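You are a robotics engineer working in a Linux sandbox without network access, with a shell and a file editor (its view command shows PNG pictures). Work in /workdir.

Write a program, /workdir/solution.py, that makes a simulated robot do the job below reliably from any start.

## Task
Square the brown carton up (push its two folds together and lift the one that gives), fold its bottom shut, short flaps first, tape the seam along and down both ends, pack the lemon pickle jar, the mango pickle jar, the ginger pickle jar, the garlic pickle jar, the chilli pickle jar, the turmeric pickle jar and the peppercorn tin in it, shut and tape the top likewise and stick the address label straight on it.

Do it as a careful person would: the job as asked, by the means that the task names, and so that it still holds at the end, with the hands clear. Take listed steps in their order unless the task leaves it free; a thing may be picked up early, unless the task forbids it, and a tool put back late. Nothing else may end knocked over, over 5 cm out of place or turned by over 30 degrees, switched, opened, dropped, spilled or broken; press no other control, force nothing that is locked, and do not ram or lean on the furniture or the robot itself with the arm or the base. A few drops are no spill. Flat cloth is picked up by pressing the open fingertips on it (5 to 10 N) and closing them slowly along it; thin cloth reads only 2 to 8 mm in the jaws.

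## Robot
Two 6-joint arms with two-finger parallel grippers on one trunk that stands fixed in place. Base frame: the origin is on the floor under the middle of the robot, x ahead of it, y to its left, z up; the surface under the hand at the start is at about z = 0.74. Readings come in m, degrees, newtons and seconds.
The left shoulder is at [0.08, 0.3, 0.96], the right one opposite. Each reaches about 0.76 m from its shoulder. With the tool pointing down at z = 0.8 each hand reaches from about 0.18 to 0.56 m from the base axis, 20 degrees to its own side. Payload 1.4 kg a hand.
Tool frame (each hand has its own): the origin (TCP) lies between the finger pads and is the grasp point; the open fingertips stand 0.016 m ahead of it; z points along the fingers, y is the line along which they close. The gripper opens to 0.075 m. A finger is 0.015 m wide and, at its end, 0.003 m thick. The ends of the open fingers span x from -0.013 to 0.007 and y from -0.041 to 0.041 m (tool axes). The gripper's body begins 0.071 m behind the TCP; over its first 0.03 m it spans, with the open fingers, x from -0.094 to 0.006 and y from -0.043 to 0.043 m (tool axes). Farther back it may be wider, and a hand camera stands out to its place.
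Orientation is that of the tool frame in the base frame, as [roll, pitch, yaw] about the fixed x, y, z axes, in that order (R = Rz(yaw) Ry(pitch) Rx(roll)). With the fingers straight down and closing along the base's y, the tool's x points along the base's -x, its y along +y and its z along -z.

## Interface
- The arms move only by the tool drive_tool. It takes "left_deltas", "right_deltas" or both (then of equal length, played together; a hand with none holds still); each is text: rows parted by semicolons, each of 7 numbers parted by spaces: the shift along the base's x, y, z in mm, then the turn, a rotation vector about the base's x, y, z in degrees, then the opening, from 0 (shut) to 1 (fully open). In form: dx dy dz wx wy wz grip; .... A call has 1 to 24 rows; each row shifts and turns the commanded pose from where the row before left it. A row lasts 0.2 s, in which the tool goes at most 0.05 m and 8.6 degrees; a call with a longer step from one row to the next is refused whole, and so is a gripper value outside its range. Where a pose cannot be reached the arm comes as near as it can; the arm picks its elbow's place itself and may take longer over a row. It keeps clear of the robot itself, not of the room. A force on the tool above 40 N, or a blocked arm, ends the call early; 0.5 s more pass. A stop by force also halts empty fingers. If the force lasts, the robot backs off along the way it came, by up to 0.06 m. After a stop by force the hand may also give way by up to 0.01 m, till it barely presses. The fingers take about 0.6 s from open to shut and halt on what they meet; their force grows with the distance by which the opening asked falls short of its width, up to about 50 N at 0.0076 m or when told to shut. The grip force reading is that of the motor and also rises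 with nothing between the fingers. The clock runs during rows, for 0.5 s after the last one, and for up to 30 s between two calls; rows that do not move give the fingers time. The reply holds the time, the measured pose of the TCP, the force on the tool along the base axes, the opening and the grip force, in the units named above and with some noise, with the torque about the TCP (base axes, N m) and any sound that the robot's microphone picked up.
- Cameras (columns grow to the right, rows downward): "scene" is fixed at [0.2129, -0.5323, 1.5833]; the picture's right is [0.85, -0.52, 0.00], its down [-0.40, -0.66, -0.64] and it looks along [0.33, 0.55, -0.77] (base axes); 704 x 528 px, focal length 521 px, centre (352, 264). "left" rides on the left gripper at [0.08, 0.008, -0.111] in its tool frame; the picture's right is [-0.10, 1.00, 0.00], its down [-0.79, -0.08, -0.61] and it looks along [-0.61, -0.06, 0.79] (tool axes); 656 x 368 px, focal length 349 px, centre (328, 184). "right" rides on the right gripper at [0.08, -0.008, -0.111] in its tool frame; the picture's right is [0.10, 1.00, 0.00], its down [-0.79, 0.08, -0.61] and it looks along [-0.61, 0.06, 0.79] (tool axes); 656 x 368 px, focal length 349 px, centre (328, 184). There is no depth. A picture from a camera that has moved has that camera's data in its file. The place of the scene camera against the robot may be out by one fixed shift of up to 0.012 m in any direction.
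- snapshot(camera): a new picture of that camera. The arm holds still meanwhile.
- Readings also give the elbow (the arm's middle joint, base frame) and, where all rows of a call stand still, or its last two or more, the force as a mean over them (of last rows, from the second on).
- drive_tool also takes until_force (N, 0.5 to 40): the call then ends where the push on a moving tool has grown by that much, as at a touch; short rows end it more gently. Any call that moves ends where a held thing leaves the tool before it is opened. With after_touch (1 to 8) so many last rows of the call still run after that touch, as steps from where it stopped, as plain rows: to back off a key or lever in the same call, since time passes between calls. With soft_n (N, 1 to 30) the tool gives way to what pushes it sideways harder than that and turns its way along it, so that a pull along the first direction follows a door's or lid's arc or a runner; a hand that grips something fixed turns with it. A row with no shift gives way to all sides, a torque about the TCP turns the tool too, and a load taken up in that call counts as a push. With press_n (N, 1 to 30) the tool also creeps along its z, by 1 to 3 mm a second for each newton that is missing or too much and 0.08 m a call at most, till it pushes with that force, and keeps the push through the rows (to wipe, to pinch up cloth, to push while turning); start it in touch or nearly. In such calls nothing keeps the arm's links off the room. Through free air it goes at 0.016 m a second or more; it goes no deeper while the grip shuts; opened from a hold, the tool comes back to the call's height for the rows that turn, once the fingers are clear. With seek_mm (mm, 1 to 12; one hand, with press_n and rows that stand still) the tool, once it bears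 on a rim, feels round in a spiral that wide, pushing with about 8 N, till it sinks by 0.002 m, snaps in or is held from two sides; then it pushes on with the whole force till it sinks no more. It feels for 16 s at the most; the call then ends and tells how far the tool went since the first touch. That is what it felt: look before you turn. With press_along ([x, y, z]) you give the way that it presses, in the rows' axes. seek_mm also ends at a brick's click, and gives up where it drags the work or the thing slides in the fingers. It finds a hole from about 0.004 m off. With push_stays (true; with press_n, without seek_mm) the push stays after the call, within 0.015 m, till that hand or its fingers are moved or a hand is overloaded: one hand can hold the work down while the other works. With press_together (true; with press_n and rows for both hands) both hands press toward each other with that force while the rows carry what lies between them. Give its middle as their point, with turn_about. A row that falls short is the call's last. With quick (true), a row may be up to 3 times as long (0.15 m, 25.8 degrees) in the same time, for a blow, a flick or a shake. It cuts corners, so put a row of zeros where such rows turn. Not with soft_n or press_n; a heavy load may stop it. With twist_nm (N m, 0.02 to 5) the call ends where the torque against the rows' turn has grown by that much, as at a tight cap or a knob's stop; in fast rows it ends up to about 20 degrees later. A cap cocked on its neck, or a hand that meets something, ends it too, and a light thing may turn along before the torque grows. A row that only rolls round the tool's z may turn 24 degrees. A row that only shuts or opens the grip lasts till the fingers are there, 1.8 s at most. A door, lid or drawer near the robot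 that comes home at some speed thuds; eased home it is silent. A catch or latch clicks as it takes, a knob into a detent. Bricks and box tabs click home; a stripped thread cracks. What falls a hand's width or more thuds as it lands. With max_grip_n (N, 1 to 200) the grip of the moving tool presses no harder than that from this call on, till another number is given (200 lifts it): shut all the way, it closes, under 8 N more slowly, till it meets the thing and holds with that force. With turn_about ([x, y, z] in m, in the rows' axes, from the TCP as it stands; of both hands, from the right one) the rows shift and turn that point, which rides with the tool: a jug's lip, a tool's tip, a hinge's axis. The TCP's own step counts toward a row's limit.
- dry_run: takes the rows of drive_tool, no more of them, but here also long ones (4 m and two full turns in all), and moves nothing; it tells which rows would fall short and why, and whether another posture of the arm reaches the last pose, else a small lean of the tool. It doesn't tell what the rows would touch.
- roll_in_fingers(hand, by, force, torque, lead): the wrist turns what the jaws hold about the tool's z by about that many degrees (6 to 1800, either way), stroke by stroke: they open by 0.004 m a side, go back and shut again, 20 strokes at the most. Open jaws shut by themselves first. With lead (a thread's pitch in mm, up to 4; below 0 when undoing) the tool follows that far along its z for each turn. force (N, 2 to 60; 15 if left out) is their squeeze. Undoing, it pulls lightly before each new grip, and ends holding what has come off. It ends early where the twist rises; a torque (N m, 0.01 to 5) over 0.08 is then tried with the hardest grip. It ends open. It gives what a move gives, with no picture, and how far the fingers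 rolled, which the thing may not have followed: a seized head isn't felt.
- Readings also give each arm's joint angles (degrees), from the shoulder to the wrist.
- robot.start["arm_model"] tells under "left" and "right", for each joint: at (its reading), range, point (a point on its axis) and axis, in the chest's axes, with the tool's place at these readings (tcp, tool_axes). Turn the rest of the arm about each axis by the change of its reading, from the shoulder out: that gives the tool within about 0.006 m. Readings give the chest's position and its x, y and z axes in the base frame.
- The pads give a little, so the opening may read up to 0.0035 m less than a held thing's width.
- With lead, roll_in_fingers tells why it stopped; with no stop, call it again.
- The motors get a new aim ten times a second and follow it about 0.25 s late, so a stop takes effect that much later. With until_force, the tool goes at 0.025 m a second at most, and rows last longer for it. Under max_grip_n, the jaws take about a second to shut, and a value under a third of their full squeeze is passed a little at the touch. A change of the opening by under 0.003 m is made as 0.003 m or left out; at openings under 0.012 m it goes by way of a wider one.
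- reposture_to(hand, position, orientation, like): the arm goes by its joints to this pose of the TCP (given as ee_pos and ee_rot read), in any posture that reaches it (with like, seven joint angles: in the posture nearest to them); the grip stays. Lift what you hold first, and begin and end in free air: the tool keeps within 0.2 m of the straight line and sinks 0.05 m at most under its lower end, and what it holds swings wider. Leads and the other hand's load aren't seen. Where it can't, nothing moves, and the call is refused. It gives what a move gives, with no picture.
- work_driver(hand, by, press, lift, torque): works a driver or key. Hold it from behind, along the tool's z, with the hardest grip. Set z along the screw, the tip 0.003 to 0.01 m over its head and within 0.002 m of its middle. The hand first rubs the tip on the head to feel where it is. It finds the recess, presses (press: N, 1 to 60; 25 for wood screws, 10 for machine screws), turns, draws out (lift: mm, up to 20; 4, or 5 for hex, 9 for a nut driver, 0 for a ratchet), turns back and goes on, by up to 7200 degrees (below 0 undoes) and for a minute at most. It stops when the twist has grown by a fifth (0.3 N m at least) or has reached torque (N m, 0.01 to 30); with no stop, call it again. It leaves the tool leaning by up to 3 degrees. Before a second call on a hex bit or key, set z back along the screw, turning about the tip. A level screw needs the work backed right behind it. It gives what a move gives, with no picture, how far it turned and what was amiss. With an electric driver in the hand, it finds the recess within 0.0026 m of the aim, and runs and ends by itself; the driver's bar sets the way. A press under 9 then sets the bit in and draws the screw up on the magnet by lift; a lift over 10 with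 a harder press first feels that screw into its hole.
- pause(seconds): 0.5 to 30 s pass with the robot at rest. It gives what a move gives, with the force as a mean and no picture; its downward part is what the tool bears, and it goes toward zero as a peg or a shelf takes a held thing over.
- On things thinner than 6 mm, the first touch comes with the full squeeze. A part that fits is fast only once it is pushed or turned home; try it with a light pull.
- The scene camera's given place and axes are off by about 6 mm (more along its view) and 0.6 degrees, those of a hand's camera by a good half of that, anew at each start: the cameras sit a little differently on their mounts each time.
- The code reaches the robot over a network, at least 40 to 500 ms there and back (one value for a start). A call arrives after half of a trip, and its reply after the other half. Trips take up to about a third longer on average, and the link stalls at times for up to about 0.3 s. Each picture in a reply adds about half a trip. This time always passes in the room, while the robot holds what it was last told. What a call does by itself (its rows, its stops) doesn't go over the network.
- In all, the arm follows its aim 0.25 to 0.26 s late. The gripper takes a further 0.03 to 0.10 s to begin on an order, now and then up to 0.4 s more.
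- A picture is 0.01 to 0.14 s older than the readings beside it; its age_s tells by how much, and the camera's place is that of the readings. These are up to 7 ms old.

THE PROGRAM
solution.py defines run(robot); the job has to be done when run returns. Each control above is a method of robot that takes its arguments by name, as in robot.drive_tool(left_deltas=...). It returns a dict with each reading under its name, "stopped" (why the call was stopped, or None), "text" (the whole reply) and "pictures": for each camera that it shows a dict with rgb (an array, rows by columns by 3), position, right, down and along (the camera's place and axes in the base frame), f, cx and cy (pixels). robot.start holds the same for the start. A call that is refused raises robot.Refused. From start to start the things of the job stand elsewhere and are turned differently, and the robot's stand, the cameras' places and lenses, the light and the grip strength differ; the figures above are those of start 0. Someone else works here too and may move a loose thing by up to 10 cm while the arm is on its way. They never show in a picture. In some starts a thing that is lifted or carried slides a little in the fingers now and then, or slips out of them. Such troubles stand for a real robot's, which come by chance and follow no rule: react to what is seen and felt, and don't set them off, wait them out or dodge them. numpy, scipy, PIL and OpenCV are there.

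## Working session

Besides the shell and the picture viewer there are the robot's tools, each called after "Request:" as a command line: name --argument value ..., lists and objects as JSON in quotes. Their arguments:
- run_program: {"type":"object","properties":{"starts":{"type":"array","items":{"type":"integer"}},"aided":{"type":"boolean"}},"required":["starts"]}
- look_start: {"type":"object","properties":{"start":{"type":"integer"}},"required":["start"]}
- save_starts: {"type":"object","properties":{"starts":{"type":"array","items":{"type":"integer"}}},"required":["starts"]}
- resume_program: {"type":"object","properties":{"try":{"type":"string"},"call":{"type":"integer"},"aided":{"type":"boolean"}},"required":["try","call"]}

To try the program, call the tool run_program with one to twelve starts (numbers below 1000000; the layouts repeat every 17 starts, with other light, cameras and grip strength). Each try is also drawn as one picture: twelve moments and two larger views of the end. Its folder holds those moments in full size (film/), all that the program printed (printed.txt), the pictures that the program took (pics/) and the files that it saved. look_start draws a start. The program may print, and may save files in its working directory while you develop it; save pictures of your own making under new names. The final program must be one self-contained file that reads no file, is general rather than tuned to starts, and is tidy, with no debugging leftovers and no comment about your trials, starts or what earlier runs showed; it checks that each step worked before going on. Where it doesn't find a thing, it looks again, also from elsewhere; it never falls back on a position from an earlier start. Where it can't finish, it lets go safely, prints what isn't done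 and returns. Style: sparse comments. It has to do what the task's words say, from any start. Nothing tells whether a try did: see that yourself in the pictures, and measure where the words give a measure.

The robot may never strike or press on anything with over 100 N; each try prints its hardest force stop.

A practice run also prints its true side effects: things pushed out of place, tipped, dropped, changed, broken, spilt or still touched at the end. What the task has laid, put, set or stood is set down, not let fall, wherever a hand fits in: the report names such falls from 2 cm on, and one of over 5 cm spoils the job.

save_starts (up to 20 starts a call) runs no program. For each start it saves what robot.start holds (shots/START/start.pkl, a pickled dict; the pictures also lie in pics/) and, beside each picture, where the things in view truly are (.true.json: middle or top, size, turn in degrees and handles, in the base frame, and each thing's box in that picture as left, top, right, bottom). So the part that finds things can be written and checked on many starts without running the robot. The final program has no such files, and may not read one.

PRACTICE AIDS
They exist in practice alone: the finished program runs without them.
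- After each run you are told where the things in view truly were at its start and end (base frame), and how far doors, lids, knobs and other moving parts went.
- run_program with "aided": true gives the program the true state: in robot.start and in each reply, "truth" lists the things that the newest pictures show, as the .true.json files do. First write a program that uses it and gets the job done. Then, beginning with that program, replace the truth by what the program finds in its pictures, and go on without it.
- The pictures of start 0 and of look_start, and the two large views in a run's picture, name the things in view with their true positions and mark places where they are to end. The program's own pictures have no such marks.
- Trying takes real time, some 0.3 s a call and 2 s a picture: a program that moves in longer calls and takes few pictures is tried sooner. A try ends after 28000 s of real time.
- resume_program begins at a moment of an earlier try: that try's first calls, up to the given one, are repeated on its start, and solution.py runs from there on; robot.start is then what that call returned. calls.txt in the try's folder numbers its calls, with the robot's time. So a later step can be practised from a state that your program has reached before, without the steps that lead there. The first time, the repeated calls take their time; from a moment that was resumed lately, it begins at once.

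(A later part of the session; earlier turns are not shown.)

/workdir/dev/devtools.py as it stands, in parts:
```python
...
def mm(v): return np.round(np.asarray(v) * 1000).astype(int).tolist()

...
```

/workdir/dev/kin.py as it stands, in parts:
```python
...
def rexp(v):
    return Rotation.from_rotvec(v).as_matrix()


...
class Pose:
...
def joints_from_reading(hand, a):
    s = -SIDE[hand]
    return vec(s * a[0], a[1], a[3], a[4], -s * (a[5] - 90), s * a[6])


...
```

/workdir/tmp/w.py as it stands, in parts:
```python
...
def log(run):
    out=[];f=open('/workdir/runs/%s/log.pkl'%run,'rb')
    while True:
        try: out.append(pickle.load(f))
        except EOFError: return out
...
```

Request:
run_program --starts '[0,3,7,9,13,16]' --aided true

```text
start 0: the program ran to its end; ended at 117 s after 84 calls; force stops 0; side effects: none; picture: runs/081_start0/film.png
truly, at the start (base frame, m): brown carton middle [0.401, 0.014, 0.742], turned -78.0 degrees; lemon pickle jar middle [0.308, 0.204, 0.775], turned 126.0 degrees; brown carton inside top [0.36, 0.005, 0.824], turned -78.0 degrees; mango pickle jar middle [0.564, 0.45, 0.775], turned 49.0 degrees; ginger pickle jar middle [0.432, 0.452, 0.775], turned 179.0 degrees; garlic pickle jar middle [0.304, 0.289, 0.775], turned 35.0 degrees; chilli pickle jar middle [0.623, 0.077, 0.775], turned -30.0 degrees; turmeric pickle jar middle [0.412, 0.331, 0.775], turned 7.0 degrees; peppercorn tin middle [0.55, 0.165, 0.766], turned -175.0 degrees; address label middle [0.766, -0.304, 0.815], turned -66.0 degrees; brown carton left bottom flap middle [0.312, 0.026, 0.748], turned to 0.0 degrees (shut 90.0, open 0.0); brown carton front bottom flap middle [0.315, -0.004, 0.742], turned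 to -0.0 degrees (shut 90.0, open 0.0); brown carton back bottom flap middle [0.349, -0.161, 0.751], turned to 0.0 degrees (shut 90.0, open 0.0); brown carton left wall middle [0.395, 0.044, 0.748], turned to 2.0 degrees (shut 90.0, open 0.0); brown carton right bottom flap middle [0.359, -0.189, 0.745], turned to -0.0 degrees (shut 90.0, open 0.0); brown carton back wall middle [0.435, -0.142, 0.751], turned to 178.0 degrees (shut 90.0, open 0.0)
truly, at the end (base frame, m): lemon pickle jar middle [0.515, 0.32, 0.775], turned 138.0 degrees; brown carton inside top [0.345, 0.078, 0.823], turned -76.0 degrees; mango pickle jar middle [0.564, 0.45, 0.775], turned 49.0 degrees; ginger pickle jar middle [0.432, 0.452, 0.775], turned 179.0 degrees; garlic pickle jar middle [0.304, 0.289, 0.775], turned 35.0 degrees; chilli pickle jar middle [0.493, 0.405, 0.775], turned -25.0 degrees; turmeric pickle jar middle [0.412, 0.331, 0.775], turned 7.0 degrees; peppercorn tin middle [0.55, 0.165, 0.766], turned -175.0 degrees; address label middle [0.766, -0.304, 0.815], turned -66.0 degrees; red tape gun middle [0.433, -0.371, 0.769], turned 0.0 degrees; brown carton left bottom flap middle [0.292, 0.112, 0.791], turned to 0.0 degrees (shut 90.0, open 0.0); brown carton left wall middle [0.375, 0.133, 0.791], turned to 35.0 degrees (shut 90.0, open 0.0); lemon half middle [0.435, -0.585, 0.757], turned -90.0 degrees; brown carton left top flap middle [0.457, 0.153, 0.791], turned to 0.0 degrees (shut 90.0, open 0.0); lemon coaster middle [0.435, -0.585, 0.743], turned -90.0 degrees; slatted press cage middle [0.345, -0.65, 0.768], turned -90.0 degrees
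truly, parts that move: brown carton left bottom flap turns from 90 (shut) to 0 (open) degrees: 0 at the start, 0 to 0 on the way, 0 at the end; brown carton front bottom flap turns from 90 (shut) to 0 (open) degrees: -0 at the start, -0 to 0.1 on the way, 0.1 at the end; brown carton back bottom flap turns from 90 (shut) to 0 (open) degrees: 0 at the start, 0 to 0 on the way, 0 at the end; brown carton left wall turns from 90 (shut) to 0 (open) degrees: 2 at the start, 2 to 97.7 on the way, 35 at the end; brown carton right bottom flap turns from 90 (shut) to 0 (open) degrees: -0 at the start, -0 to -0 on the way, -0 at the end; brown carton back wall turns from 90 (shut) to 0 (open) degrees: 178 at the start, 82.3 to 178 on the way, 145 at the end; brown carton left top flap turns from 90 (shut) to 0 (open) degrees: 0 at the start, 0 to 0 on the way, 0 at the end; brown carton front top flap turns from 90 (shut) to 0 (open) degrees: -0 at the start, -0 to -0 on the way, -0 at the end
ABORTED

start 3: the program ran to its end; ended at 127 s after 100 calls; force stops 0; side effects: none; picture: runs/081_start3/film.png
truly, at the start (base frame, m): brown carton middle [0.365, 0.053, 0.742], turned -57.0 degrees; lemon pickle jar middle [0.65, -0.012, 0.775], turned 153.0 degrees; brown carton inside top [0.33, 0.031, 0.823], turned -57.0 degrees; mango pickle jar middle [0.331, 0.281, 0.775], turned -77.0 degrees; ginger pickle jar middle [0.423, 0.238, 0.775], turned 60.0 degrees; garlic pickle jar middle [0.454, 0.375, 0.775], turned 16.0 degrees; chilli pickle jar middle [0.622, 0.294, 0.775], turned -133.0 degrees; turmeric pickle jar middle [0.539, 0.199, 0.775], turned 169.0 degrees; peppercorn tin middle [0.65, 0.205, 0.766], turned 170.0 degrees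; address label middle [0.667, -0.34, 0.815], turned -90.0 degrees; brown carton front bottom flap middle [0.291, 0.005, 0.742], turned to 0.0 degrees (shut 90.0, open 0.0); brown carton left bottom flap middle [0.278, 0.033, 0.748], turned to 0.0 degrees (shut 90.0, open 0.0); brown carton back bottom flap middle [0.377, -0.129, 0.751], turned to 0.0 degrees (shut 90.0, open 0.0); brown carton left wall middle [0.349, 0.079, 0.748], turned to 2.0 degrees (shut 90.0, open 0.0); brown carton left top flap middle [0.421, 0.124, 0.748], turned to 0.0 degrees (shut 90.0, open 0.0); brown carton back wall middle [0.452, -0.081, 0.751], turned to 178.0 degrees (shut 90.0, open 0.0)
truly, at the end (base frame, m): brown carton middle [0.365, 0.053, 0.742], turned -57.0 degrees; lemon pickle jar middle [0.496, 0.44, 0.775], turned -116.0 degrees; brown carton inside top [0.33, 0.031, 0.823], turned -57.0 degrees; mango pickle jar middle [0.375, 0.401, 0.775], turned -71.0 degrees; ginger pickle jar middle [0.509, 0.319, 0.775], turned 72.0 degrees; garlic pickle jar middle [0.454, 0.375, 0.775], turned 16.0 degrees; chilli pickle jar middle [0.622, 0.294, 0.775], turned -133.0 degrees; turmeric pickle jar middle [0.539, 0.199, 0.775], turned 169.0 degrees; peppercorn tin middle [0.65, 0.205, 0.766], turned 170.0 degrees; address label middle [0.667, -0.34, 0.815], turned -90.0 degrees; brown carton back wall middle [0.452, -0.081, 0.751], turned to 178.0 degrees (shut 90.0, open 0.0); brown carton back bottom flap middle [0.377, -0.129, 0.751], turned to 0.0 degrees (shut 90.0, open 0.0); brown carton back top flap middle [0.526, -0.033, 0.751], turned to 0.0 degrees (shut 90.0, open 0.0); brown carton front bottom flap middle [0.291, 0.005, 0.742], turned to 0.0 degrees (shut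 90.0, open 0.0); brown carton left wall middle [0.349, 0.079, 0.748], turned to 2.0 degrees (shut 90.0, open 0.0); brown carton left bottom flap middle [0.278, 0.033, 0.748], turned to 0.0 degrees (shut 90.0, open 0.0)
truly, parts that move: brown carton front bottom flap turns from 90 (shut) to 0 (open) degrees: 0 at the start, 0 to 0 on the way, 0 at the end; brown carton left bottom flap turns from 90 (shut) to 0 (open) degrees: 0 at the start, 0 to 0 on the way, 0 at the end; brown carton back bottom flap turns from 90 (shut) to 0 (open) degrees: 0 at the start, 0 to 0 on the way, 0 at the end; brown carton left wall turns from 90 (shut) to 0 (open) degrees: 2 at the start, 2 to 2 on the way, 2 at the end; brown carton left top flap turns from 90 (shut) to 0 (open) degrees: 0 at the start, 0 to 0 on the way, 0 at the end; brown carton back wall turns from 90 (shut) to 0 (open) degrees: 178 at the start, 178 to 178 on the way, 178 at the end; brown carton front top flap turns from 90 (shut) to 0 (open) degrees: 0 at the start, 0 to 0 on the way, 0 at the end; brown carton right bottom flap turns from 90 (shut) to 0 (open) degrees: -0 at the start, -0 to -0 on the way, -0 at the end
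ABORTED

start 7: the program ran to its end; ended at 182 s after 124 calls; force stops 1, the hardest at 40 N; side effects: pc carton right is still touched; picture: runs/081_start7/film.png
truly, at the start (base frame, m): brown carton middle [0.354, 0.014, 0.742], turned -97.0 degrees; lemon pickle jar middle [0.316, 0.182, 0.775], turned 49.0 degrees; brown carton inside top [0.312, 0.019, 0.823], turned -97.0 degrees; mango pickle jar middle [0.218, 0.178, 0.775], turned 94.0 degrees; ginger pickle jar middle [0.571, 0.338, 0.775], turned 62.0 degrees; garlic pickle jar middle [0.319, 0.27, 0.775], turned -85.0 degrees; chilli pickle jar middle [0.578, 0.046, 0.775], turned 136.0 degrees; turmeric pickle jar middle [0.425, 0.223, 0.775], turned 19.0 degrees; peppercorn tin middle [0.557, -0.058, 0.766], turned 88.0 degrees; address label middle [0.686, -0.374, 0.815], turned -72.0 degrees; brown carton back bottom flap middle [0.247, -0.134, 0.751], turned to 0.0 degrees (shut 90.0, open 0.0); brown carton back wall middle [0.335, -0.145, 0.751], turned to 178.0 degrees (shut 90.0, open 0.0); brown carton right bottom flap middle [0.247, -0.165, 0.745], turned to -0.0 degrees (shut 90.0, open 0.0); brown carton front bottom flap middle [0.265, 0.025, 0.742], turned to 0.0 degrees (shut 90.0, open 0.0); brown carton left bottom flap middle [0.273, 0.054, 0.748], turned to 0.0 degrees (shut 90.0, open 0.0); brown carton right wall middle [0.331, -0.175, 0.745], turned to 2.0 degrees (shut 90.0, open 0.0)
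truly, at the end (base frame, m): brown carton middle [0.352, 0.012, 0.742], turned -97.0 degrees; brown carton inside top [0.311, 0.016, 0.824], turned -97.0 degrees; ginger pickle jar middle [0.571, 0.338, 0.775], turned 62.0 degrees; turmeric pickle jar middle [0.489, 0.297, 0.775], turned 31.0 degrees; peppercorn tin middle [0.491, 0.396, 0.766], turned 136.0 degrees; address label middle [0.686, -0.374, 0.815], turned -72.0 degrees; brown carton right wall middle [0.331, -0.177, 0.745], turned to 2.0 degrees (shut 90.0, open 0.0); brown carton back wall middle [0.334, -0.147, 0.751], turned to 178.0 degrees (shut 90.0, open 0.0); brown carton left wall middle [0.356, 0.041, 0.748], turned to 2.0 degrees (shut 90.0, open 0.0); brown carton right top flap middle [0.415, -0.187, 0.745], turned to 0.0 degrees (shut 90.0, open 0.0); brown carton right bottom flap middle [0.246, -0.167, 0.745], turned to -0.0 degrees (shut 90.0, open 0.0); brown carton back top flap middle [0.422, -0.158, 0.751], turned to 0.0 degrees (shut 90.0, open 0.0); brown carton back bottom flap middle [0.246, -0.137, 0.751], turned to 0.0 degrees (shut 90.0, open 0.0); brown carton left top flap middle [0.44, 0.032, 0.748], turned to 0.0 degrees (shut 90.0, open 0.0); brown carton left bottom flap middle [0.272, 0.051, 0.748], turned to 0.0 degrees (shut 90.0, open 0.0); brown carton front top flap middle [0.441, 0.001, 0.742], turned to 0.0 degrees (shut 90.0, open 0.0)
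truly, parts that move: brown carton back bottom flap turns from 90 (shut) to 0 (open) degrees: 0 at the start, 0 to 0 on the way, 0 at the end; brown carton back wall turns from 90 (shut) to 0 (open) degrees: 178 at the start, 178 to 178 on the way, 178 at the end; brown carton right bottom flap turns from 90 (shut) to 0 (open) degrees: -0 at the start, -0 to -0 on the way, -0 at the end; brown carton front bottom flap turns from 90 (shut) to 0 (open) degrees: 0 at the start, 0 to 0 on the way, 0 at the end; brown carton left bottom flap turns from 90 (shut) to 0 (open) degrees: 0 at the start, 0 to 0 on the way, 0 at the end; brown carton right wall turns from 90 (shut) to 0 (open) degrees: 2 at the start, 2 to 2 on the way, 2 at the end; brown carton left top flap turns from 90 (shut) to 0 (open) degrees: 0 at the start, 0 to 0 on the way, 0 at the end; brown carton left wall turns from 90 (shut) to 0 (open) degrees: 2 at the start, 2 to 2 on the way, 2 at the end
ABORTED

start 9: the program ran to its end; ended at 279 s after 207 calls; force stops 0; side effects: none; picture: runs/081_start9/film.png
truly, at the start (base frame, m): brown carton middle [0.435, 0.03, 0.742], turned -90.0 degrees; lemon pickle jar middle [0.304, 0.19, 0.775], turned 159.0 degrees; brown carton inside top [0.393, 0.03, 0.823], turned -90.0 degrees; mango pickle jar middle [0.59, 0.232, 0.775], turned -38.0 degrees; ginger pickle jar middle [0.498, 0.222, 0.775], turned 166.0 degrees; garlic pickle jar middle [0.527, 0.393, 0.775], turned 61.0 degrees; chilli pickle jar middle [0.62, 0.017, 0.775], turned 95.0 degrees; turmeric pickle jar middle [0.489, 0.304, 0.775], turned -109.0 degrees; peppercorn tin middle [0.64, -0.089, 0.766], turned -167.0 degrees; address label middle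 [0.65, -0.31, 0.815], turned -90.0 degrees; brown carton back bottom flap middle [0.346, -0.13, 0.751], turned to 0.0 degrees (shut 90.0, open 0.0); brown carton right bottom flap middle [0.35, -0.16, 0.745], turned to -0.0 degrees (shut 90.0, open 0.0); brown carton front bottom flap middle [0.346, 0.03, 0.742], turned to 0.0 degrees (shut 90.0, open 0.0); brown carton left bottom flap middle [0.35, 0.06, 0.748], turned to 0.0 degrees (shut 90.0, open 0.0); brown carton back wall middle [0.435, -0.13, 0.751], turned to 178.0 degrees (shut 90.0, open 0.0); brown carton right wall middle [0.435, -0.16, 0.745], turned to 2.0 degrees (shut 90.0, open 0.0)
truly, at the end (base frame, m): brown carton middle [0.416, -0.134, 0.869], turned -57.0 degrees; lemon pickle jar middle [0.493, 0.321, 0.775], turned -145.0 degrees; mango pickle jar middle [0.327, 0.399, 0.775], turned -11.0 degrees; ginger pickle jar middle [0.395, 0.32, 0.775], turned 179.0 degrees; garlic pickle jar middle [0.527, 0.393, 0.775], turned 61.0 degrees; chilli pickle jar middle [0.44, 0.401, 0.775], turned 137.0 degrees; turmeric pickle jar middle [0.317, 0.32, 0.775], turned -80.0 degrees; peppercorn tin middle [0.576, 0.318, 0.766], turned -12.0 degrees; address label middle [0.65, -0.31, 0.815], turned -90.0 degrees; brown carton right bottom flap middle [0.558, -0.231, 0.954], turned to 1.2 degrees (shut 90.0, open 0.0); brown carton front bottom flap middle [0.408, -0.139, 0.957], turned to -12.5 degrees (shut 90.0, open 0.0); brown carton right wall middle [0.558, -0.232, 0.869], turned to 53.2 degrees (shut 90.0, open 0.0); red tape gun middle [0.41, -0.368, 0.769], turned 54.0 degrees; brown carton back bottom flap middle [0.581, -0.14, 0.958], turned to -3.4 degrees (shut 90.0, open 0.0); brown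 carton left bottom flap middle [0.437, -0.045, 0.954], turned to 1.2 degrees (shut 90.0, open 0.0); brown carton back wall middle [0.579, -0.142, 0.869], turned to 126.8 degrees (shut 90.0, open 0.0)
truly, parts that move: brown carton back bottom flap turns from 90 (shut) to 0 (open) degrees: 0 at the start, -14.6 to 1.2 on the way, -3.4 at the end; brown carton right bottom flap turns from 90 (shut) to 0 (open) degrees: -0 at the start, -0 to 6.8 on the way, 1.2 at the end; brown carton front bottom flap turns from 90 (shut) to 0 (open) degrees: 0 at the start, -29.3 to 0.8 on the way, -12.5 at the end; brown carton left bottom flap turns from 90 (shut) to 0 (open) degrees: 0 at the start, 0 to 10.1 on the way, 1.2 at the end; brown carton back wall turns from 90 (shut) to 0 (open) degrees: 178 at the start, 45 to 178 on the way, 126.8 at the end; brown carton right wall turns from 90 (shut) to 0 (open) degrees: 2 at the start, 2 to 135 on the way, 53.2 at the end; brown carton left wall turns from 90 (shut) to 0 (open) degrees: 2 at the start, 2 to 135 on the way, 53.2 at the end; brown carton left top flap turns from 90 (shut) to 0 (open) degrees: 0 at the start, 0 to 0 on the way, 0 at the end
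ABORTED

start 13: the program ran to its end; ended at 52 s after 31 calls; force stops 0; side effects: none; picture: runs/081_start13/film.png
truly, at the start (base frame, m): brown carton middle [0.43, 0.059, 0.742], turned -88.0 degrees; lemon pickle jar middle [0.362, 0.248, 0.775], turned -55.0 degrees; brown carton inside top [0.388, 0.058, 0.824], turned -88.0 degrees; mango pickle jar middle [0.551, 0.419, 0.775], turned -158.0 degrees; ginger pickle jar middle [0.49, 0.27, 0.775], turned -89.0 degrees; garlic pickle jar middle [0.608, 0.16, 0.775], turned -86.0 degrees; chilli pickle jar middle [0.606, 0.021, 0.775], turned 163.0 degrees; turmeric pickle jar middle [0.644, 0.373, 0.775], turned 103.0 degrees; peppercorn tin middle [0.686, 0.144, 0.766], turned -139.0 degrees; address label middle [0.7, -0.26, 0.815], turned -90.0 degrees; brown carton back bottom flap middle [0.346, -0.103, 0.751], turned to 0.0 degrees (shut 90.0, open 0.0); brown carton right bottom flap middle [0.35, -0.133, 0.745], turned to -0.0 degrees (shut 90.0, open 0.0); brown carton front bottom flap middle [0.341, 0.057, 0.742], turned to -0.0 degrees (shut 90.0, open 0.0); brown carton left bottom flap middle [0.344, 0.087, 0.748], turned to 0.0 degrees (shut 90.0, open 0.0); brown carton back wall middle [0.434, -0.101, 0.751], turned to 178.0 degrees (shut 90.0, open 0.0); brown carton left wall middle [0.429, 0.089, 0.748], turned to 2.0 degrees (shut 90.0, open 0.0)
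truly, at the end (base frame, m): lemon pickle jar middle [0.362, 0.248, 0.775], turned -55.0 degrees; brown carton inside top [0.378, 0.056, 0.824], turned -87.0 degrees; mango pickle jar middle [0.551, 0.419, 0.775], turned -158.0 degrees; ginger pickle jar middle [0.49, 0.27, 0.775], turned -89.0 degrees; garlic pickle jar middle [0.608, 0.16, 0.775], turned -86.0 degrees; chilli pickle jar middle [0.647, 0.055, 0.765], turned 106.0 degrees; turmeric pickle jar middle [0.644, 0.373, 0.775], turned 103.0 degrees; peppercorn tin middle [0.686, 0.144, 0.766], turned -139.0 degrees; address label middle [0.7, -0.26, 0.815], turned -90.0 degrees; brown carton left top flap middle [0.503, 0.092, 0.748], turned to 0.6 degrees (shut 90.0, open 0.0); brown carton back top flap middle [0.516, -0.098, 0.752], turned to 0.0 degrees (shut 90.0, open 0.0); brown carton left wall middle [0.419, 0.088, 0.749], turned to 2.0 degrees (shut 90.0, open 0.0); brown carton right top flap middle [0.514, -0.128, 0.745], turned to -0.0 degrees (shut 90.0, open 0.0); brown carton back wall middle [0.427, -0.102, 0.751], turned to 178.0 degrees (shut 90.0, open 0.0); carton leaflet middle [0.834, 0.08, 0.873], turned -90.0 degrees; brown carton right wall middle [0.429, -0.132, 0.745], turned to 2.0 degrees (shut 90.0, open 0.0)
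truly, parts that move: brown carton back bottom flap turns from 90 (shut) to 0 (open) degrees: 0 at the start, 0 to 0 on the way, 0 at the end; brown carton right bottom flap turns from 90 (shut) to 0 (open) degrees: -0 at the start, -0 to -0 on the way, -0 at the end; brown carton front bottom flap turns from 90 (shut) to 0 (open) degrees: -0 at the start, -0 to -0 on the way, -0 at the end; brown carton left bottom flap turns from 90 (shut) to 0 (open) degrees: 0 at the start, 0 to 0 on the way, 0 at the end; brown carton back wall turns from 90 (shut) to 0 (open) degrees: 178 at the start, 178 to 178 on the way, 178 at the end; brown carton left wall turns from 90 (shut) to 0 (open) degrees: 2 at the start, 2 to 2 on the way, 2 at the end; brown carton right wall turns from 90 (shut) to 0 (open) degrees: 2 at the start, 2 to 2 on the way, 2 at the end; brown carton right top flap turns from 90 (shut) to 0 (open) degrees: -0 at the start, -0 to -0 on the way, -0 at the end
ABORTED

start 16: the program ran to its end; ended at 80 s after 62 calls; force stops 0; side effects: none; picture: runs/081_start16/film.png
truly, at the start (base frame, m): brown carton middle [0.485, 0.03, 0.742], turned -90.0 degrees; lemon pickle jar middle [0.614, 0.384, 0.775], turned -97.0 degrees; brown carton inside top [0.443, 0.03, 0.823], turned -90.0 degrees; mango pickle jar middle [0.659, 0.267, 0.775], turned -32.0 degrees; ginger pickle jar middle [0.664, 0.148, 0.775], turned 95.0 degrees; garlic pickle jar middle [0.4, 0.392, 0.775], turned -12.0 degrees; chilli pickle jar middle [0.47, 0.221, 0.775], turned 180.0 degrees; turmeric pickle jar middle [0.373, 0.186, 0.775], turned 87.0 degrees; peppercorn tin middle [0.652, -0.042, 0.766], turned -121.0 degrees; address label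 middle [0.7, -0.31, 0.815], turned -90.0 degrees; brown carton front bottom flap middle [0.396, 0.03, 0.742], turned to 0.0 degrees (shut 90.0, open 0.0); brown carton back bottom flap middle [0.396, -0.13, 0.751], turned to 0.0 degrees (shut 90.0, open 0.0); brown carton left bottom flap middle [0.4, 0.06, 0.748], turned to 0.0 degrees (shut 90.0, open 0.0); brown carton right bottom flap middle [0.4, -0.16, 0.745], turned to -0.0 degrees (shut 90.0, open 0.0); brown carton back wall middle [0.485, -0.13, 0.751], turned to 178.0 degrees (shut 90.0, open 0.0); brown carton left wall middle [0.485, 0.06, 0.748], turned to 2.0 degrees (shut 90.0, open 0.0)
truly, at the end (base frame, m): brown carton middle [0.485, 0.03, 0.742], turned -90.0 degrees; lemon pickle jar middle [0.614, 0.384, 0.775], turned -97.0 degrees; brown carton inside top [0.443, 0.03, 0.823], turned -90.0 degrees; mango pickle jar middle [0.659, 0.267, 0.775], turned -32.0 degrees; ginger pickle jar middle [0.664, 0.148, 0.775], turned 95.0 degrees; garlic pickle jar middle [0.4, 0.392, 0.775], turned -12.0 degrees; chilli pickle jar middle [0.474, 0.419, 0.775], turned 176.0 degrees; turmeric pickle jar middle [0.361, 0.189, 0.775], turned 85.0 degrees; peppercorn tin middle [0.509, 0.354, 0.766], turned -54.0 degrees; address label middle [0.7, -0.31, 0.815], turned -90.0 degrees; brown carton left bottom flap middle [0.4, 0.06, 0.748], turned to 0.0 degrees (shut 90.0, open 0.0); brown carton front bottom flap middle [0.396, 0.03, 0.742], turned to 0.0 degrees (shut 90.0, open 0.0); brown carton left wall middle [0.485, 0.06, 0.748], turned to 2.0 degrees (shut 90.0, open 0.0); brown carton left top flap middle [0.57, 0.06, 0.748], turned to 0.0 degrees (shut 90.0, open 0.0); brown carton front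 top flap middle [0.574, 0.03, 0.742], turned to 0.0 degrees (shut 90.0, open 0.0); brown carton back bottom flap middle [0.396, -0.13, 0.751], turned to 0.0 degrees (shut 90.0, open 0.0)
truly, parts that move: brown carton front bottom flap turns from 90 (shut) to 0 (open) degrees: 0 at the start, 0 to 0 on the way, 0 at the end; brown carton back bottom flap turns from 90 (shut) to 0 (open) degrees: 0 at the start, 0 to 0 on the way, 0 at the end; brown carton left bottom flap turns from 90 (shut) to 0 (open) degrees: 0 at the start, 0 to 0 on the way, 0 at the end; brown carton right bottom flap turns from 90 (shut) to 0 (open) degrees: -0 at the start, -0 to -0 on the way, -0 at the end; brown carton back wall turns from 90 (shut) to 0 (open) degrees: 178 at the start, 178 to 178 on the way, 178 at the end; brown carton left wall turns from 90 (shut) to 0 (open) degrees: 2 at the start, 2 to 2 on the way, 2 at the end; brown carton right wall turns from 90 (shut) to 0 (open) degrees: 2 at the start, 2 to 2 on the way, 2 at the end; brown carton right top flap turns from 90 (shut) to 0 (open) degrees: -0 at the start, -0 to -0 on the way, -0 at the end
ABORTED
```

```bash
cd /workdir; for s in 0 3 7 9 13 16; do echo "--- $s"; cut -c1-170 runs/081_start$s/notes.txt; done
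```

```text
--- 0
== 0 look the table over: call 0 t 0
#19 carton lying [398, 12] [102.   2.] share 0.98 ERR [-3, -2] 0.1 true [2.]
#19 gun [339, -394] 1 share 0.82 ERR [-1, -7] 1.2
#19 label [765, -310] 25 share 0.84 ERR [-1, -6] 1.0
== 1 square the carton up: call 19 t 25
#22 lid chilli lean 36 was [-3, -4] now [0, -3]
#38 lid lemon  lean 0 was [-2, -1] now [-2, -1]
#55 carton lying [397, 9] [102.   2.] share 0.97 ERR [-4, -5] 0.1 true [2.]
#56 level {'left': np.float64(0.0023004290253387794), 'right': np.float64(0.013467248266653797)}
#59 arc 0 moved [4, 9] [2.]
#61 arc 10 moved [5, 9] [2.]
#63 arc 10 moved [5, 9] [10.]
#65 arc 30 moved [4, 9] [30.]
#67 arc 45 moved [4, 8] [45.]
#69 arc 60 moved [4, 7] [60.]
#71 arc 80 moved [3, 7] [81.]
#75 arc 145 moved [-11, 79] [35.]
#81 carton lying [385, 83] [104.  33.] share 0.98
!! #81 the carton does not stay square [179]
--- 3
== 0 look the table over: call 0 t 0
#19 carton lying [363, 53] [123.   1.] share 0.99 ERR [-2, 0] -0.5 true [2.]
#19 gun [341, -389] 1 share 0.78 ERR [1, -2] 1.4
#19 label [664, -342] -0 share 0.83 ERR [-3, -2] -0.5
== 1 square the carton up: call 19 t 24
#22 lid lemon  lean 46 was [-1, -2] now [0, -2]
#38 lid ginger lean 0 was [1, 1] now [0, 0]
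#54 lid mango  lean 0 was [1, 2] now [-1, 1]
#71 carton lying [362, 55] [123.   2.] share 0.98 ERR [-3, 2] 0.1 true [2.]
  [72] {'left hand out of reach, approached as far as the arm can': "row 4 (row 4: the arm would meet the robot's body; short by 0.003 m and 0.0 degrees)"}
#72 level {'left': np.float64(0.03363665211391742), 'right': np.float64(0.03704800388624441)}
#75 arc 0 moved [3, -2] [2.]
#77 arc 10 moved [3, -2] [2.]
#79 arc 10 moved [3, -2] [2.]
#81 arc 30 moved [3, -2] [2.]
#83 arc 45 moved [3, -2] [2.]
#85 arc 60 moved [3, -2] [2.]
#87 arc 80 moved [3, -2] [2.]
#91 arc 145 moved [3, -2] [2.]
  [94] {'left hand out of reach, approached as far as the arm can': 'row 1 (row 1: joint 4 at its end (1 is at the shoulder); short by 0.008 m and 0.0 degrees)'}
#97 carton lying [363, 52] [123.   1.] share 0.98 ERR [-2, -1] 0.1 true [2.]
!! #97 the carton does not stay square [179]
--- 7
== 0 look the table over: call 0 t 0
#19 carton lying [352, 15] [83.  2.] share 0.98 ERR [-2, 1] 0.1 true [2.]
#19 gun [289, -436] 1 share 0.82 ERR [-1, 1] 1.0
#19 label [681, -373] 18 share 0.80 ERR [-5, 1] -0.5
== 1 square the carton up: call 19 t 28
#22 lid pepper lean 36 was [-1, 0] now [4, -2]
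#38 lid chilli lean 36 was [0, 1] now [4, 3]
#54 lid turmer lean 0 was [0, 3] now [2, 3]
#70 lid lemon  lean 0 was [1, 4] now [2, 2]
#86 lid garlic lean 0 was [2, 3] now [3, 2]
#102 lid mango  lean 0 was [-1, 5] now [3, 6]
#119 carton lying [355, 17] [83.  2.] share 0.98 ERR [1, 3] 0.4 true [2.]
#120 level {'left': np.float64(0.004231161583350351), 'right': np.float64(0.0034587306425387654)}
!! #121 stopped in row 5 (left hand): the force on the tool passed its limit at 40 N (the readings are from after the stop); the commanded pose is now the measured one [1
--- 9
== 0 look the table over: call 0 t 0
#19 carton lying [433, 27] [90.  2.] share 0.97 ERR [-2, -3] -0.2 true [2.]
#19 gun [340, -392] 1 share 0.81 ERR [0, -5] 1.2
#19 label [650, -315] 0 share 0.76 ERR [0, -5] 0.2
== 1 square the carton up: call 19 t 23
#22 lid chilli lean 36 was [-1, -4] now [0, -4]
#38 lid mango  lean 14 was [0, -2] now [9, -4]
#54 lid ginger lean 0 was [-1, -2] now [0, -2]
#70 lid turmer lean 0 was [0, -2] now [0, -2]
#85 lid lemon  lean 0 was [-1, -1] now [-1, -2]
#101 lid pepper lean 36 was [-1, -3] now [-1, -6]
#117 lid pepper lean 0 was [-1, -5] now [-1, -2]
#134 carton lying [433, 26] [90.  2.] share 0.98 ERR [-2, -4] -0.2 true [2.]
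#135 level {'left': np.float64(0.00017590761808283784), 'right': np.float64(0.00777777380723188)}
#138 arc 0 moved [3, 11] [2.]
#140 arc 10 moved [1, 11] [2.]
#142 arc 10 moved [1, 11] [2.]
#144 arc 30 moved [1, 13] [2.]
#146 arc 45 moved [2, 15] [2.]
#148 arc 60 moved [2, 20] [2.]
#150 arc 80 moved [2, 15] [75.]
#154 arc 145 moved [-3, 11] [135.]
#160 carton lying [418, 35] [88. 78.] share 0.95 ERR [-2, 1] -0.9 true [79.]
== 2 stand it bottom up: call 160 t 213
#163 flap 0.0027
#172 carton bottom up [421, -38] [125.   0.  15.   5.   1.] share 0.95 ERR [-5, -1] 1.5 true [ 0. -0.  1. nan]
#183 carton bottom up [456, -41] [132.   0.  17.   7.   1.] share 0.95 ERR [-11, -4] -1.5 true [-0. -0.  1. -2.]
== 3 lay the tape gun ready: call 183 t 249
#186 gun [342, -393] 1 share 0.95 ERR [2, -6] 1.2
#190 handle 0.0217
#197 gun [370, -456] 54 share 0.95 ERR [1, -3] -0.1
== 4 fold the short bottom flaps: call 197 t 265
#204 carton bottom up [501, -173] [115. -36.  29.   8.  -6.] share 0.91 ERR [3, -39] 4.5 true [  1.   1. -12.  -3.]
!! #204 a short flap stands up again [244]
--- 13
== 0 look the table over: call 0 t 0
#19 carton lying [427, 59] [92.  1.] share 0.98 ERR [-3, 0] -0.3 true [2.]
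#19 gun [389, -338] 0 share 0.83 ERR [-1, -1] 0.0
#19 label [699, -262] 0 share 0.83 ERR [-1, -2] 0.0
== 1 square the carton up: call 19 t 28
#22 lid chilli lean 36 was [-2, -1] now [-4, 0]
!! #28 stopped in row 3 (left hand): the held thing left the tool; the commanded pose is now the measured one [154, 92, 92, 69, 36]
--- 16
== 0 look the table over: call 0 t 0
#19 carton lying [486, 29] [90.  1.] share 0.98 ERR [1, -1] -0.3 true [2.]
#19 gun [392, -390] 1 share 0.84 ERR [2, -3] 1.0
#19 label [699, -314] 0 share 0.75 ERR [-1, -4] 0.0
== 1 square the carton up: call 19 t 23
#22 lid pepper lean 54 was [0, -3] now [4, -5]
#38 lid chilli lean 0 was [2, 1] now [2, 0]
#54 lid turmer lean 0 was [1, 2] now [1, 1]
!! #59 stopped in row 4 (left hand): the held thing left the tool; the commanded pose is now the measured one [154, 92, 92, 69, 29]
```

```bash
cd /workdir; cat tmp/lg.py; cat tmp/m.sh; python tmp/lg.py 081_start13 20 31; python tmp/lg.py 081_start16 55 60; ls runs/081_start13/film | head -20
```

```text
import sys,pickle,glob; sys.path.insert(0,'/workdir/dev')
from kin import *
np.set_printoptions(precision=3,suppress=True,linewidth=170)
run=sorted(glob.glob('/workdir/runs/%s*'%sys.argv[1]))[-1]; a0,a1=int(sys.argv[2]),int(sys.argv[3])
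f=open(run+'/log.pkl','rb')
while True:
    try: n,name,a,r=pickle.load(f)
    except EOFError: break
    if a0<=n<=a1 and 'clock' in r:
        print(n,name[:5],'t%.1f'%r['clock'],*['%s%s F%s w%.3f'%(h[0],np.array(r[h+'_ee_pos']),np.round(r[h+'_wrist_force']),r[h+'_width']) for h in (L,R)],(r['stopped'] or '')[:60])
#!/bin/bash
# usage: m.sh run cols scale idx...  (idx = indices into sorted pics excluding 000_)
run=$(ls -d /workdir/runs/$1*); cols=$2; sc=$3; shift 3
python - "$run" "$cols" "$sc" "$@" <<'P'
import sys,glob
sys.path.insert(0,'/workdir/tmp')
from mont import mont
run=sys.argv[1]
fs=sorted(f for f in glob.glob(run+'/pics/*.png') if '/000_' not in f)
sel=[fs[int(i)] for i in sys.argv[4:] if -len(fs)<=int(i)<len(fs)] or fs
print(len(fs),[f.split('/')[-1] for f in sel])
mont(sel,'/workdir/tmp/m.png',int(sys.argv[2]),float(sys.argv[3]))
P
20 drive t35.5 l[0.351 0.148 1.05 ] F[2. 1. 0.] w0.000 r[ 0.398 -0.404  1.105] F[ 4. -2.  4.] w0.000 
21 drive t39.2 l[0.578 0.029 0.898] F[-7.  4. -1.] w0.075 r[ 0.398 -0.404  1.105] F[ 3. -2.  1.] w0.000 
23 drive t41.5 l[0.596 0.019 0.839] F[11. -6. -1.] w0.075 r[ 0.398 -0.404  1.105] F[ 2. -0.  2.] w0.000 
24 drive t42.5 l[0.596 0.022 0.839] F[-5.  1. -2.] w0.075 r[ 0.398 -0.404  1.105] F[ 2. -1.  2.] w0.000 
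25 drive t44.0 l[0.606 0.018 0.819] F[-3.  2.  2.] w0.075 r[ 0.398 -0.404  1.105] F[ 2. -1.  2.] w0.000 
26 drive t46.4 l[0.609 0.017 0.82 ] F[-4.  1.  0.] w0.046 r[ 0.398 -0.404  1.104] F[ 1. -0.  2.] w0.000 
27 drive t48.0 l[0.591 0.027 0.822] F[ 0. -1. -4.] w0.046 r[ 0.398 -0.404  1.104] F[ 2. -1.  2.] w0.000 
28 drive t50.1 l[0.581 0.03  0.929] F[ 3. -1.  2.] w0.021 r[ 0.398 -0.404  1.104] F[0. 0. 0.] w0.000 stopped in row 3 (left hand): the held thing left the tool; 
55 drive t74.1 l[0.374 0.187 0.846] F[ 4. -0.  0.] w0.075 r[ 0.408 -0.399  1.095] F[ 1. -1.  0.] w0.000 
56 drive t74.9 l[0.373 0.184 0.847] F[-1.  1. -2.] w0.075 r[ 0.408 -0.4    1.095] F[ 0. -0.  1.] w0.000 
57 drive t76.1 l[0.38  0.181 0.813] F[1. 0. 2.] w0.075 r[ 0.408 -0.4    1.095] F[ 1. -0.  0.] w0.000 
58 drive t78.0 l[0.38  0.181 0.813] F[0. 1. 2.] w0.046 r[ 0.408 -0.399  1.095] F[ 1. -0.  0.] w0.000 
59 drive t79.9 l[0.376 0.183 0.847] F[-1.  1.  1.] w0.026 r[ 0.408 -0.399  1.095] F[-0. -0.  0.] w0.000 stopped in row 4 (left hand): the held thing left the tool; 
00_0s.png
01_5s.png
02_10s.png
03_16s.png
04_24s.png
05_29s.png
06_29s.png
07_36s.png
08_42s.png
09_48s.png
10_51s.png
11_52s.png
```

View /workdir/runs/081_start13/film.png

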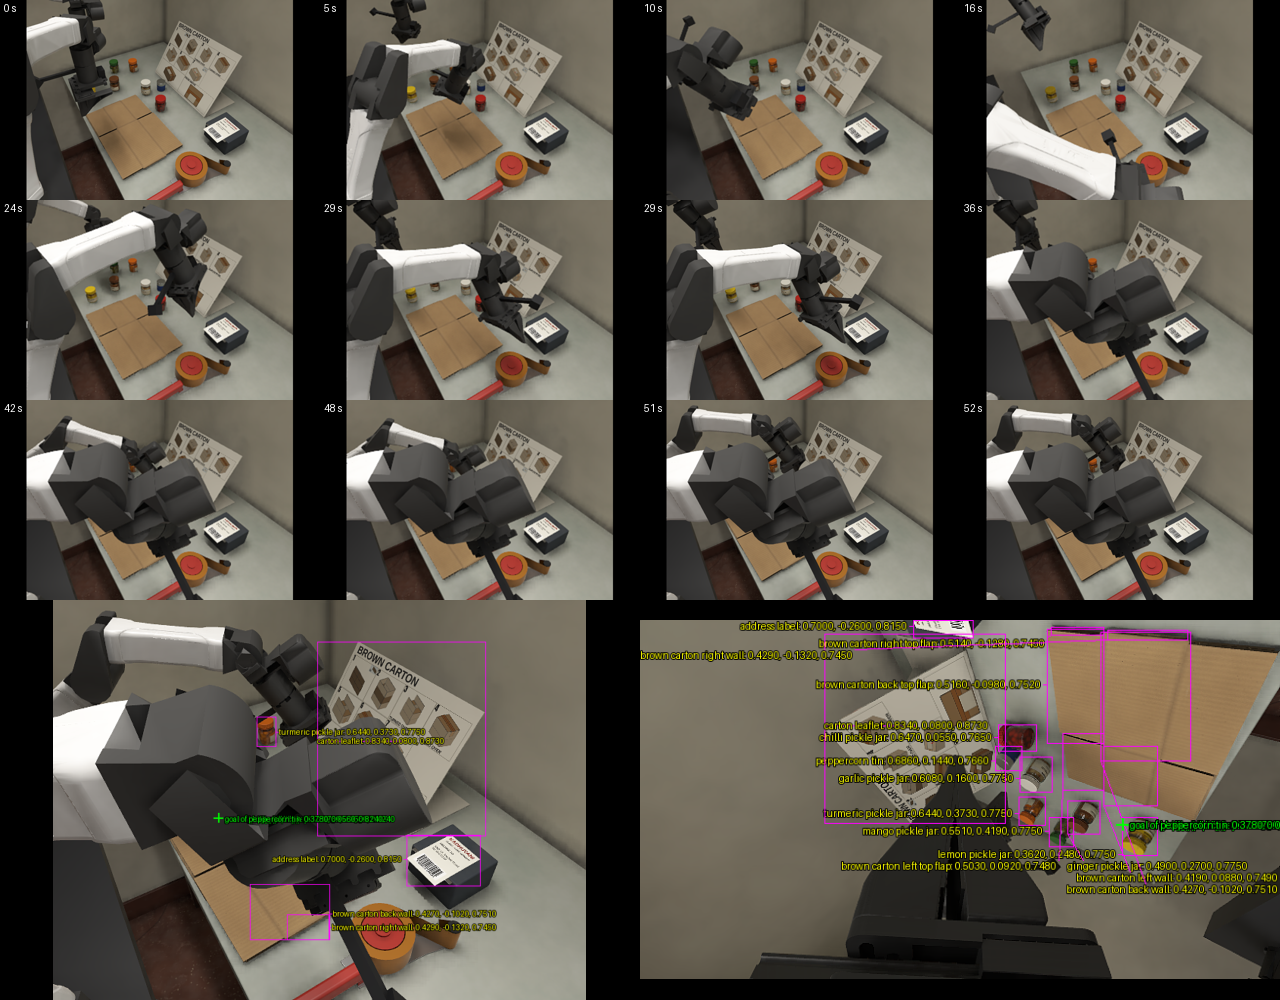

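```bash
cd /workdir/tmp; cat > fr.py <<'E'
from w import *
from k2 import torque
def track(run,lg=None):
    sent={};out=[];dirn={h:np.zeros(6) for h in (L,R)}
    for n,name,a,r in lg or log(run):
        if 'clock' not in r: continue
        read={h:Pose(r[h+'_ee_pos'],Rotation.from_euler('xyz',r[h+'_ee_rot'],degrees=True).as_matrix()) for h in (L,R)}
        if name=='reposture_to': sent[a['hand']]=Pose(a['position'],Rotation.from_euler('xyz',a['orientation'],degrees=True).as_matrix())
        for h in (L,R):
            if name=='drive_tool' and h+'_deltas' in a and h in sent:
                qs=[ik(h,sent[h],AS_READ)[0]]
                for x in a[h+'_deltas'].split(';'):
                    x=np.array(x.split(),float); sent[h]=Pose(sent[h].p+x[:3]/1000,rexp(np.radians(x[3:6]))@sent[h].r); qs.append(ik(h,sent[h],AS_READ)[0])
                q=joints_from_reading(h,r[h+'_joint angles'])
                if r['stopped']: sent[h]=read[h]
                else: out.append(dict(n=n,h=h,qs=np.array(qs),q=q,w=r[h+'_width'],sent=sent[h],read=read[h],short=any('reach' in k for k in r)))
    return out
if __name__=='__main__':
    for x in track(sys.argv[1]):
        if int(sys.argv[2])<=x['n']<=int(sys.argv[3]) and x['h'][0] in sys.argv[4]:
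            print(x['n'],x['h'][0],'q',np.round(x['q']).astype(int),'dq',np.round(x['qs'][-1]-x['qs'][0],1),'lag',np.round(x['qs'][-1]-x['q'],2),mm(x['sent'].p-x['read'].p),'w%.0f'%(x['w']*1e3))
E
python fr.py 081_start13 1 54 l;python fr.py 081_start9 1 53 l
```

```text
3 l q [-3 15 85 74 13 42] dq [ 6.2  2.9 -5.4 -4.4 13.6 51.8] lag [ 0.15  0.49 -0.17 -0.66  0.73  0.46] [4, 3, -1] w0
6 l q [-68  -2 109  67  44  85] dq [-65.1 -17.9  24.6  -6.6  31.3  41.9] lag [-0.37 -0.34  0.48 -0.33  0.88  0.15] [0, 0, 2] w0
9 l q [-10  -5  96  61 -31 -27] dq [  58.5   -3.2  -14.2   -5.8  -75.8 -112. ] lag [ 0.16 -0.63 -0.56 -0.35 -0.57 -0.46] [1, -1, 8] w0
10 l q [ -7  -6  95  61 -34 -32] dq [ 2.4 -0.1 -0.6 -0.2 -3.2 -4.7] lag [ 0.3  -0.46 -0.35 -0.19 -0.83 -0.33] [0, 0, 6] w0
13 l q [  7  32  89  66 -44 -79] dq [ 14.2  38.2  -6.    6.  -10.2 -48.1] lag [ 0.22  0.43 -0.16 -0.11 -0.76 -0.59] [2, 0, 0] w0
16 l q [ -30   -8  100   67   20 -101] dq [-37.9 -41.   12.   -0.   65.5 -21.6] lag [-0.24 -0.61  0.59 -0.23  0.58 -0.23] [-1, 1, 0] w0
21 l q [-28  58  39  50  -1   0] dq [  3.6  68.3 -62.2 -16.  -22.2 101.9] lag [ 0.35  1.17 -1.07 -0.15 -0.61  0.58] [4, 0, -5] w75
23 l q [-27  58  55  29  -1   0] dq [ -0.   -1.9  16.5 -21.3   0.    0. ] lag [ 0.24 -0.79 -0.13  0.03 -0.37  0.49] [3, 1, 9] w75
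24 l q [-27  58  55  30  -1   0] dq [ 0.3  0.2 -1.9  1.7 -0.2  0.3] lag [ 0.27 -0.61 -1.79  1.02 -0.36  0.66] [6, 0, 15] w75
25 l q [-27  62  54  26  -1   0] dq [-0.   4.5  1.2 -5.8  0.  -0. ] lag [ 0.27  0.81 -0.08 -0.54 -0.36  0.56] [1, 1, -7] w75
26 l q [-27  62  54  25  -1   0] dq [0. 0. 0. 0. 0. 0.] lag [ 0.17  0.81 -0.28  0.36 -0.36  0.36] [-2, 2, -8] w46
27 l q [-27  60  54  32  -1   0] dq [ 0.  -4.5 -1.2  5.8 -0.   0. ] lag [ 0.17 -2.51 -0.89 -0.78 -0.36  0.26] [11, -5, 32] w46
3 l q [-3 15 86 73 13 42] dq [  7.1  10.3 -14.9  -1.7  12.9  52.9] lag [ 0.15  0.69 -0.87 -0.06  0.43  0.46] [4, 2, 0] w0
6 l q [-68  -2 108  67  44  85] dq [-65.1 -17.9  24.6  -6.6  31.3  41.9] lag [-0.37 -0.74  0.79 -0.23  0.88  0.15] [-1, 2, 2] w0
9 l q [-10  -5  96  61 -30 -27] dq [  58.5   -3.2  -14.2   -5.8  -75.8 -112. ] lag [ 0.66 -0.73 -0.66 -0.35 -0.97 -0.16] [2, 1, 9] w0
10 l q [ -8  -5  95  61 -34 -31] dq [ 2.4 -0.1 -0.6 -0.2 -3.2 -4.7] lag [ 0.4  -0.66 -0.55 -0.49 -0.63 -0.63] [2, 0, 8] w0
13 l q [  7  32  89  66 -44 -80] dq [ 14.2  38.2  -6.    6.  -10.2 -48.1] lag [ 0.42  0.63 -0.46  0.39 -0.76 -0.18] [2, 2, 0] w0
16 l q [ -30   -8  100   67   20 -102] dq [-37.9 -41.   12.   -0.   65.5 -21.6] lag [-0.34 -0.81  0.59 -0.43  0.58 -0.13] [-1, 0, 2] w0
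21 l q [-28  58  40  46   0  -2] dq [  3.4  68.3 -62.1 -19.7 -21.6 100.6] lag [ 0.17  1.16 -1.56  0.91 -0.49  0.44] [1, 0, -4] w74
23 l q [-28  61  46  32   0  -1] dq [  0.1   1.8   9.  -15.8   0.1   0.1] lag [ 0.26  0.61  1.46 -1.19 -0.43  0.26] [-2, 2, -13] w74
24 l q [-27  61  49  29   0  -1] dq [ 0.3 -0.4  3.4 -3.  -0.2  0.2] lag [ 0.32 -0.14  1.33 -1.2  -0.58  0.47] [0, 2, -5] w74
25 l q [-27  65  51  23   0  -1] dq [ 0.   4.9  0.3 -5.3 -0.   0. ] lag [ 0.32  1.18 -0.05 -0.36 -0.58  0.48] [0, 3, -11] w74
26 l q [-27  65  52  22   0  -1] dq [0. 0. 0. 0. 0. 0.] lag [ 0.42  1.08 -1.05  0.44 -0.48  0.18] [2, 3, -6] w49
27 l q [-27  63  52  28   0  -1] dq [-0.  -4.9 -0.3  5.3  0.  -0. ] lag [ 0.32 -2.04 -1.07  0.1  -0.48  0.17] [9, -2, 28] w49
28 l q [-28  54  47  42   0  -1] dq [-0.3 -9.5 -5.3 14.5  0.1 -0.3] lag [ 0.17 -2.22 -1.33  0.18 -0.29 -0.14] [5, -2, 31] w49
29 l q [ 16   5 111  37  -1   0] dq [ 43.7 -47.7  66.3  -7.1  -0.7   1.4] lag [ 0.59 -1.19  0.58 -1.55 -0.28 -0.11] [3, 4, 6] w49
30 l q [ 16  10 132   0  -2   1] dq [  0.    5.8  20.7 -37.5  -0.2  -0.1] lag [ 0.02 -0.07  0.86 -2.41  0.06 -0.28] [3, 1, 0] w49
31 l q [ 16  16 133  -8  -2   0] dq [-0.   6.6  1.5 -8.1  0.  -0. ] lag [ 0.1   0.14  0.73 -2.44  0.07 -0.19] [3, 2, 1] w49
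32 l q [ 16  17 133  -8  -1   0] dq [ 0.1  0.6 -0.7  0.2 -0.1  0.1] lag [ 0.22 -0.    0.02 -2.18 -0.1  -0.09] [7, 3, 4] w49
33 l q [ 16  20 134 -13  -2   0] dq [ 0.   3.4  1.1 -4.5 -0.  -0. ] lag [ 0.12  0.35  0.43 -1.28 -0.   -0.09] [0, 1, -2] w49
34 l q [ 16  20 134 -14  -2   0] dq [0. 0. 0. 0. 0. 0.] lag [ 0.12  0.25  0.43 -0.48 -0.   -0.09] [-2, 0, -3] w75
35 l q [ 16   8 120  25  -1   0] dq [ -0.1 -13.5 -15.   39.5   0.2  -0. ] lag [ 0.29 -0.92 -0.19  0.02 -0.08  0.29] [2, 2, 6] w75
37 l q [-7 58 40 64 -1 -1] dq [-23.5  53.3 -81.   39.6   0.4  -1. ] lag [-0.35  1.43 -2.05  0.8   0.24  0.21] [2, -2, -3] w75
39 l q [-7 61 40 59 -1 -1] dq [-0.1  2.5 -0.  -4.3  0.  -0.1] lag [-0.26  1.6  -1.46  0.7   0.18  0.01] [0, -2, -8] w75
40 l q [-7 62 40 59 -1 -1] dq [-0.2  0.7  0.  -0.5  0.1 -0.2] lag [-0.3   1.35 -1.56  0.62  0.14 -0.02] [1, -2, -6] w75
41 l q [-7 66 42 54 -1 -1] dq [ 0.   3.1  4.1 -6.5 -0.   0. ] lag [-0.3   0.24  0.31 -1.03  0.14 -0.02] [2, -2, -3] w75
42 l q [-7 66 42 54 -1 -1] dq [0. 0. 0. 0. 0. 0.] lag [-0.4  -0.16  0.51 -0.43  0.24 -0.12] [0, -3, -1] w46
43 l q [-7 65 38 60 -1 -1] dq [-0.  -3.1 -4.1  6.5  0.  -0. ] lag [-0.3  -2.15  0.44 -0.18  0.14 -0.12] [3, -3, 18] w46
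44 l q [-7 53 43 62 -1 -1] dq [  0.4 -12.2   7.2   1.2  -0.1   0.3] lag [-0.25 -1.72  2.7  -0.83  0.14  0.11] [-5, -1, 2] w46
45 l q [ 22   3 116  49  -1   1] dq [ 28.9 -48.5  70.4 -12.8  -0.2   1.4] lag [-0.   -0.87  0.32 -0.63 -0.2  -0.38] [2, -1, 3] w46
46 l q [ 22   5 129  28  -1   1] dq [  0.    2.7  13.4 -20.4  -0.1   0. ] lag [ 0.14  0.46 -0.01 -0.29 -0.3  -0.16] [0, 0, -2] w46
47 l q [ 22  10 132  19  -1   1] dq [-0.   5.4  3.4 -8.8  0.  -0. ] lag [ 0.23  0.42  0.3  -0.61 -0.3  -0.17] [-1, 0, -3] w46
48 l q [ 22  10 133  19  -1   1] dq [-0.   0.3  0.5 -0.8  0.  -0. ] lag [ 0.1   0.51  0.32 -0.92 -0.29 -0.1 ] [0, 0, -4] w46
49 l q [ 22  13 134  15  -1   1] dq [-0.   3.   1.6 -4.6  0.  -0. ] lag [ 0.1   1.06  0.4  -1.56 -0.29 -0.1 ] [1, 0, -6] w46
50 l q [ 22  13 134  14  -1   1] dq [0. 0. 0. 0. 0. 0.] lag [ 0.    0.46  0.4  -0.56 -0.19 -0.1 ] [-2, -1, -3] w75
51 l q [ 22   6 124  37  -1   1] dq [ -0.   -8.  -11.7  24.    0.1   0. ] lag [-0.   -0.15 -0.9   0.55 -0.2   0.12] [4, 1, 4] w75
53 l q [-10  49  62  64  -1  -1] dq [-31.9  44.2 -61.6  27.1   0.2  -1.5] lag [-0.19  1.01 -0.36  0.4   0.22 -0.  ] [-2, -1, -6] w75
```

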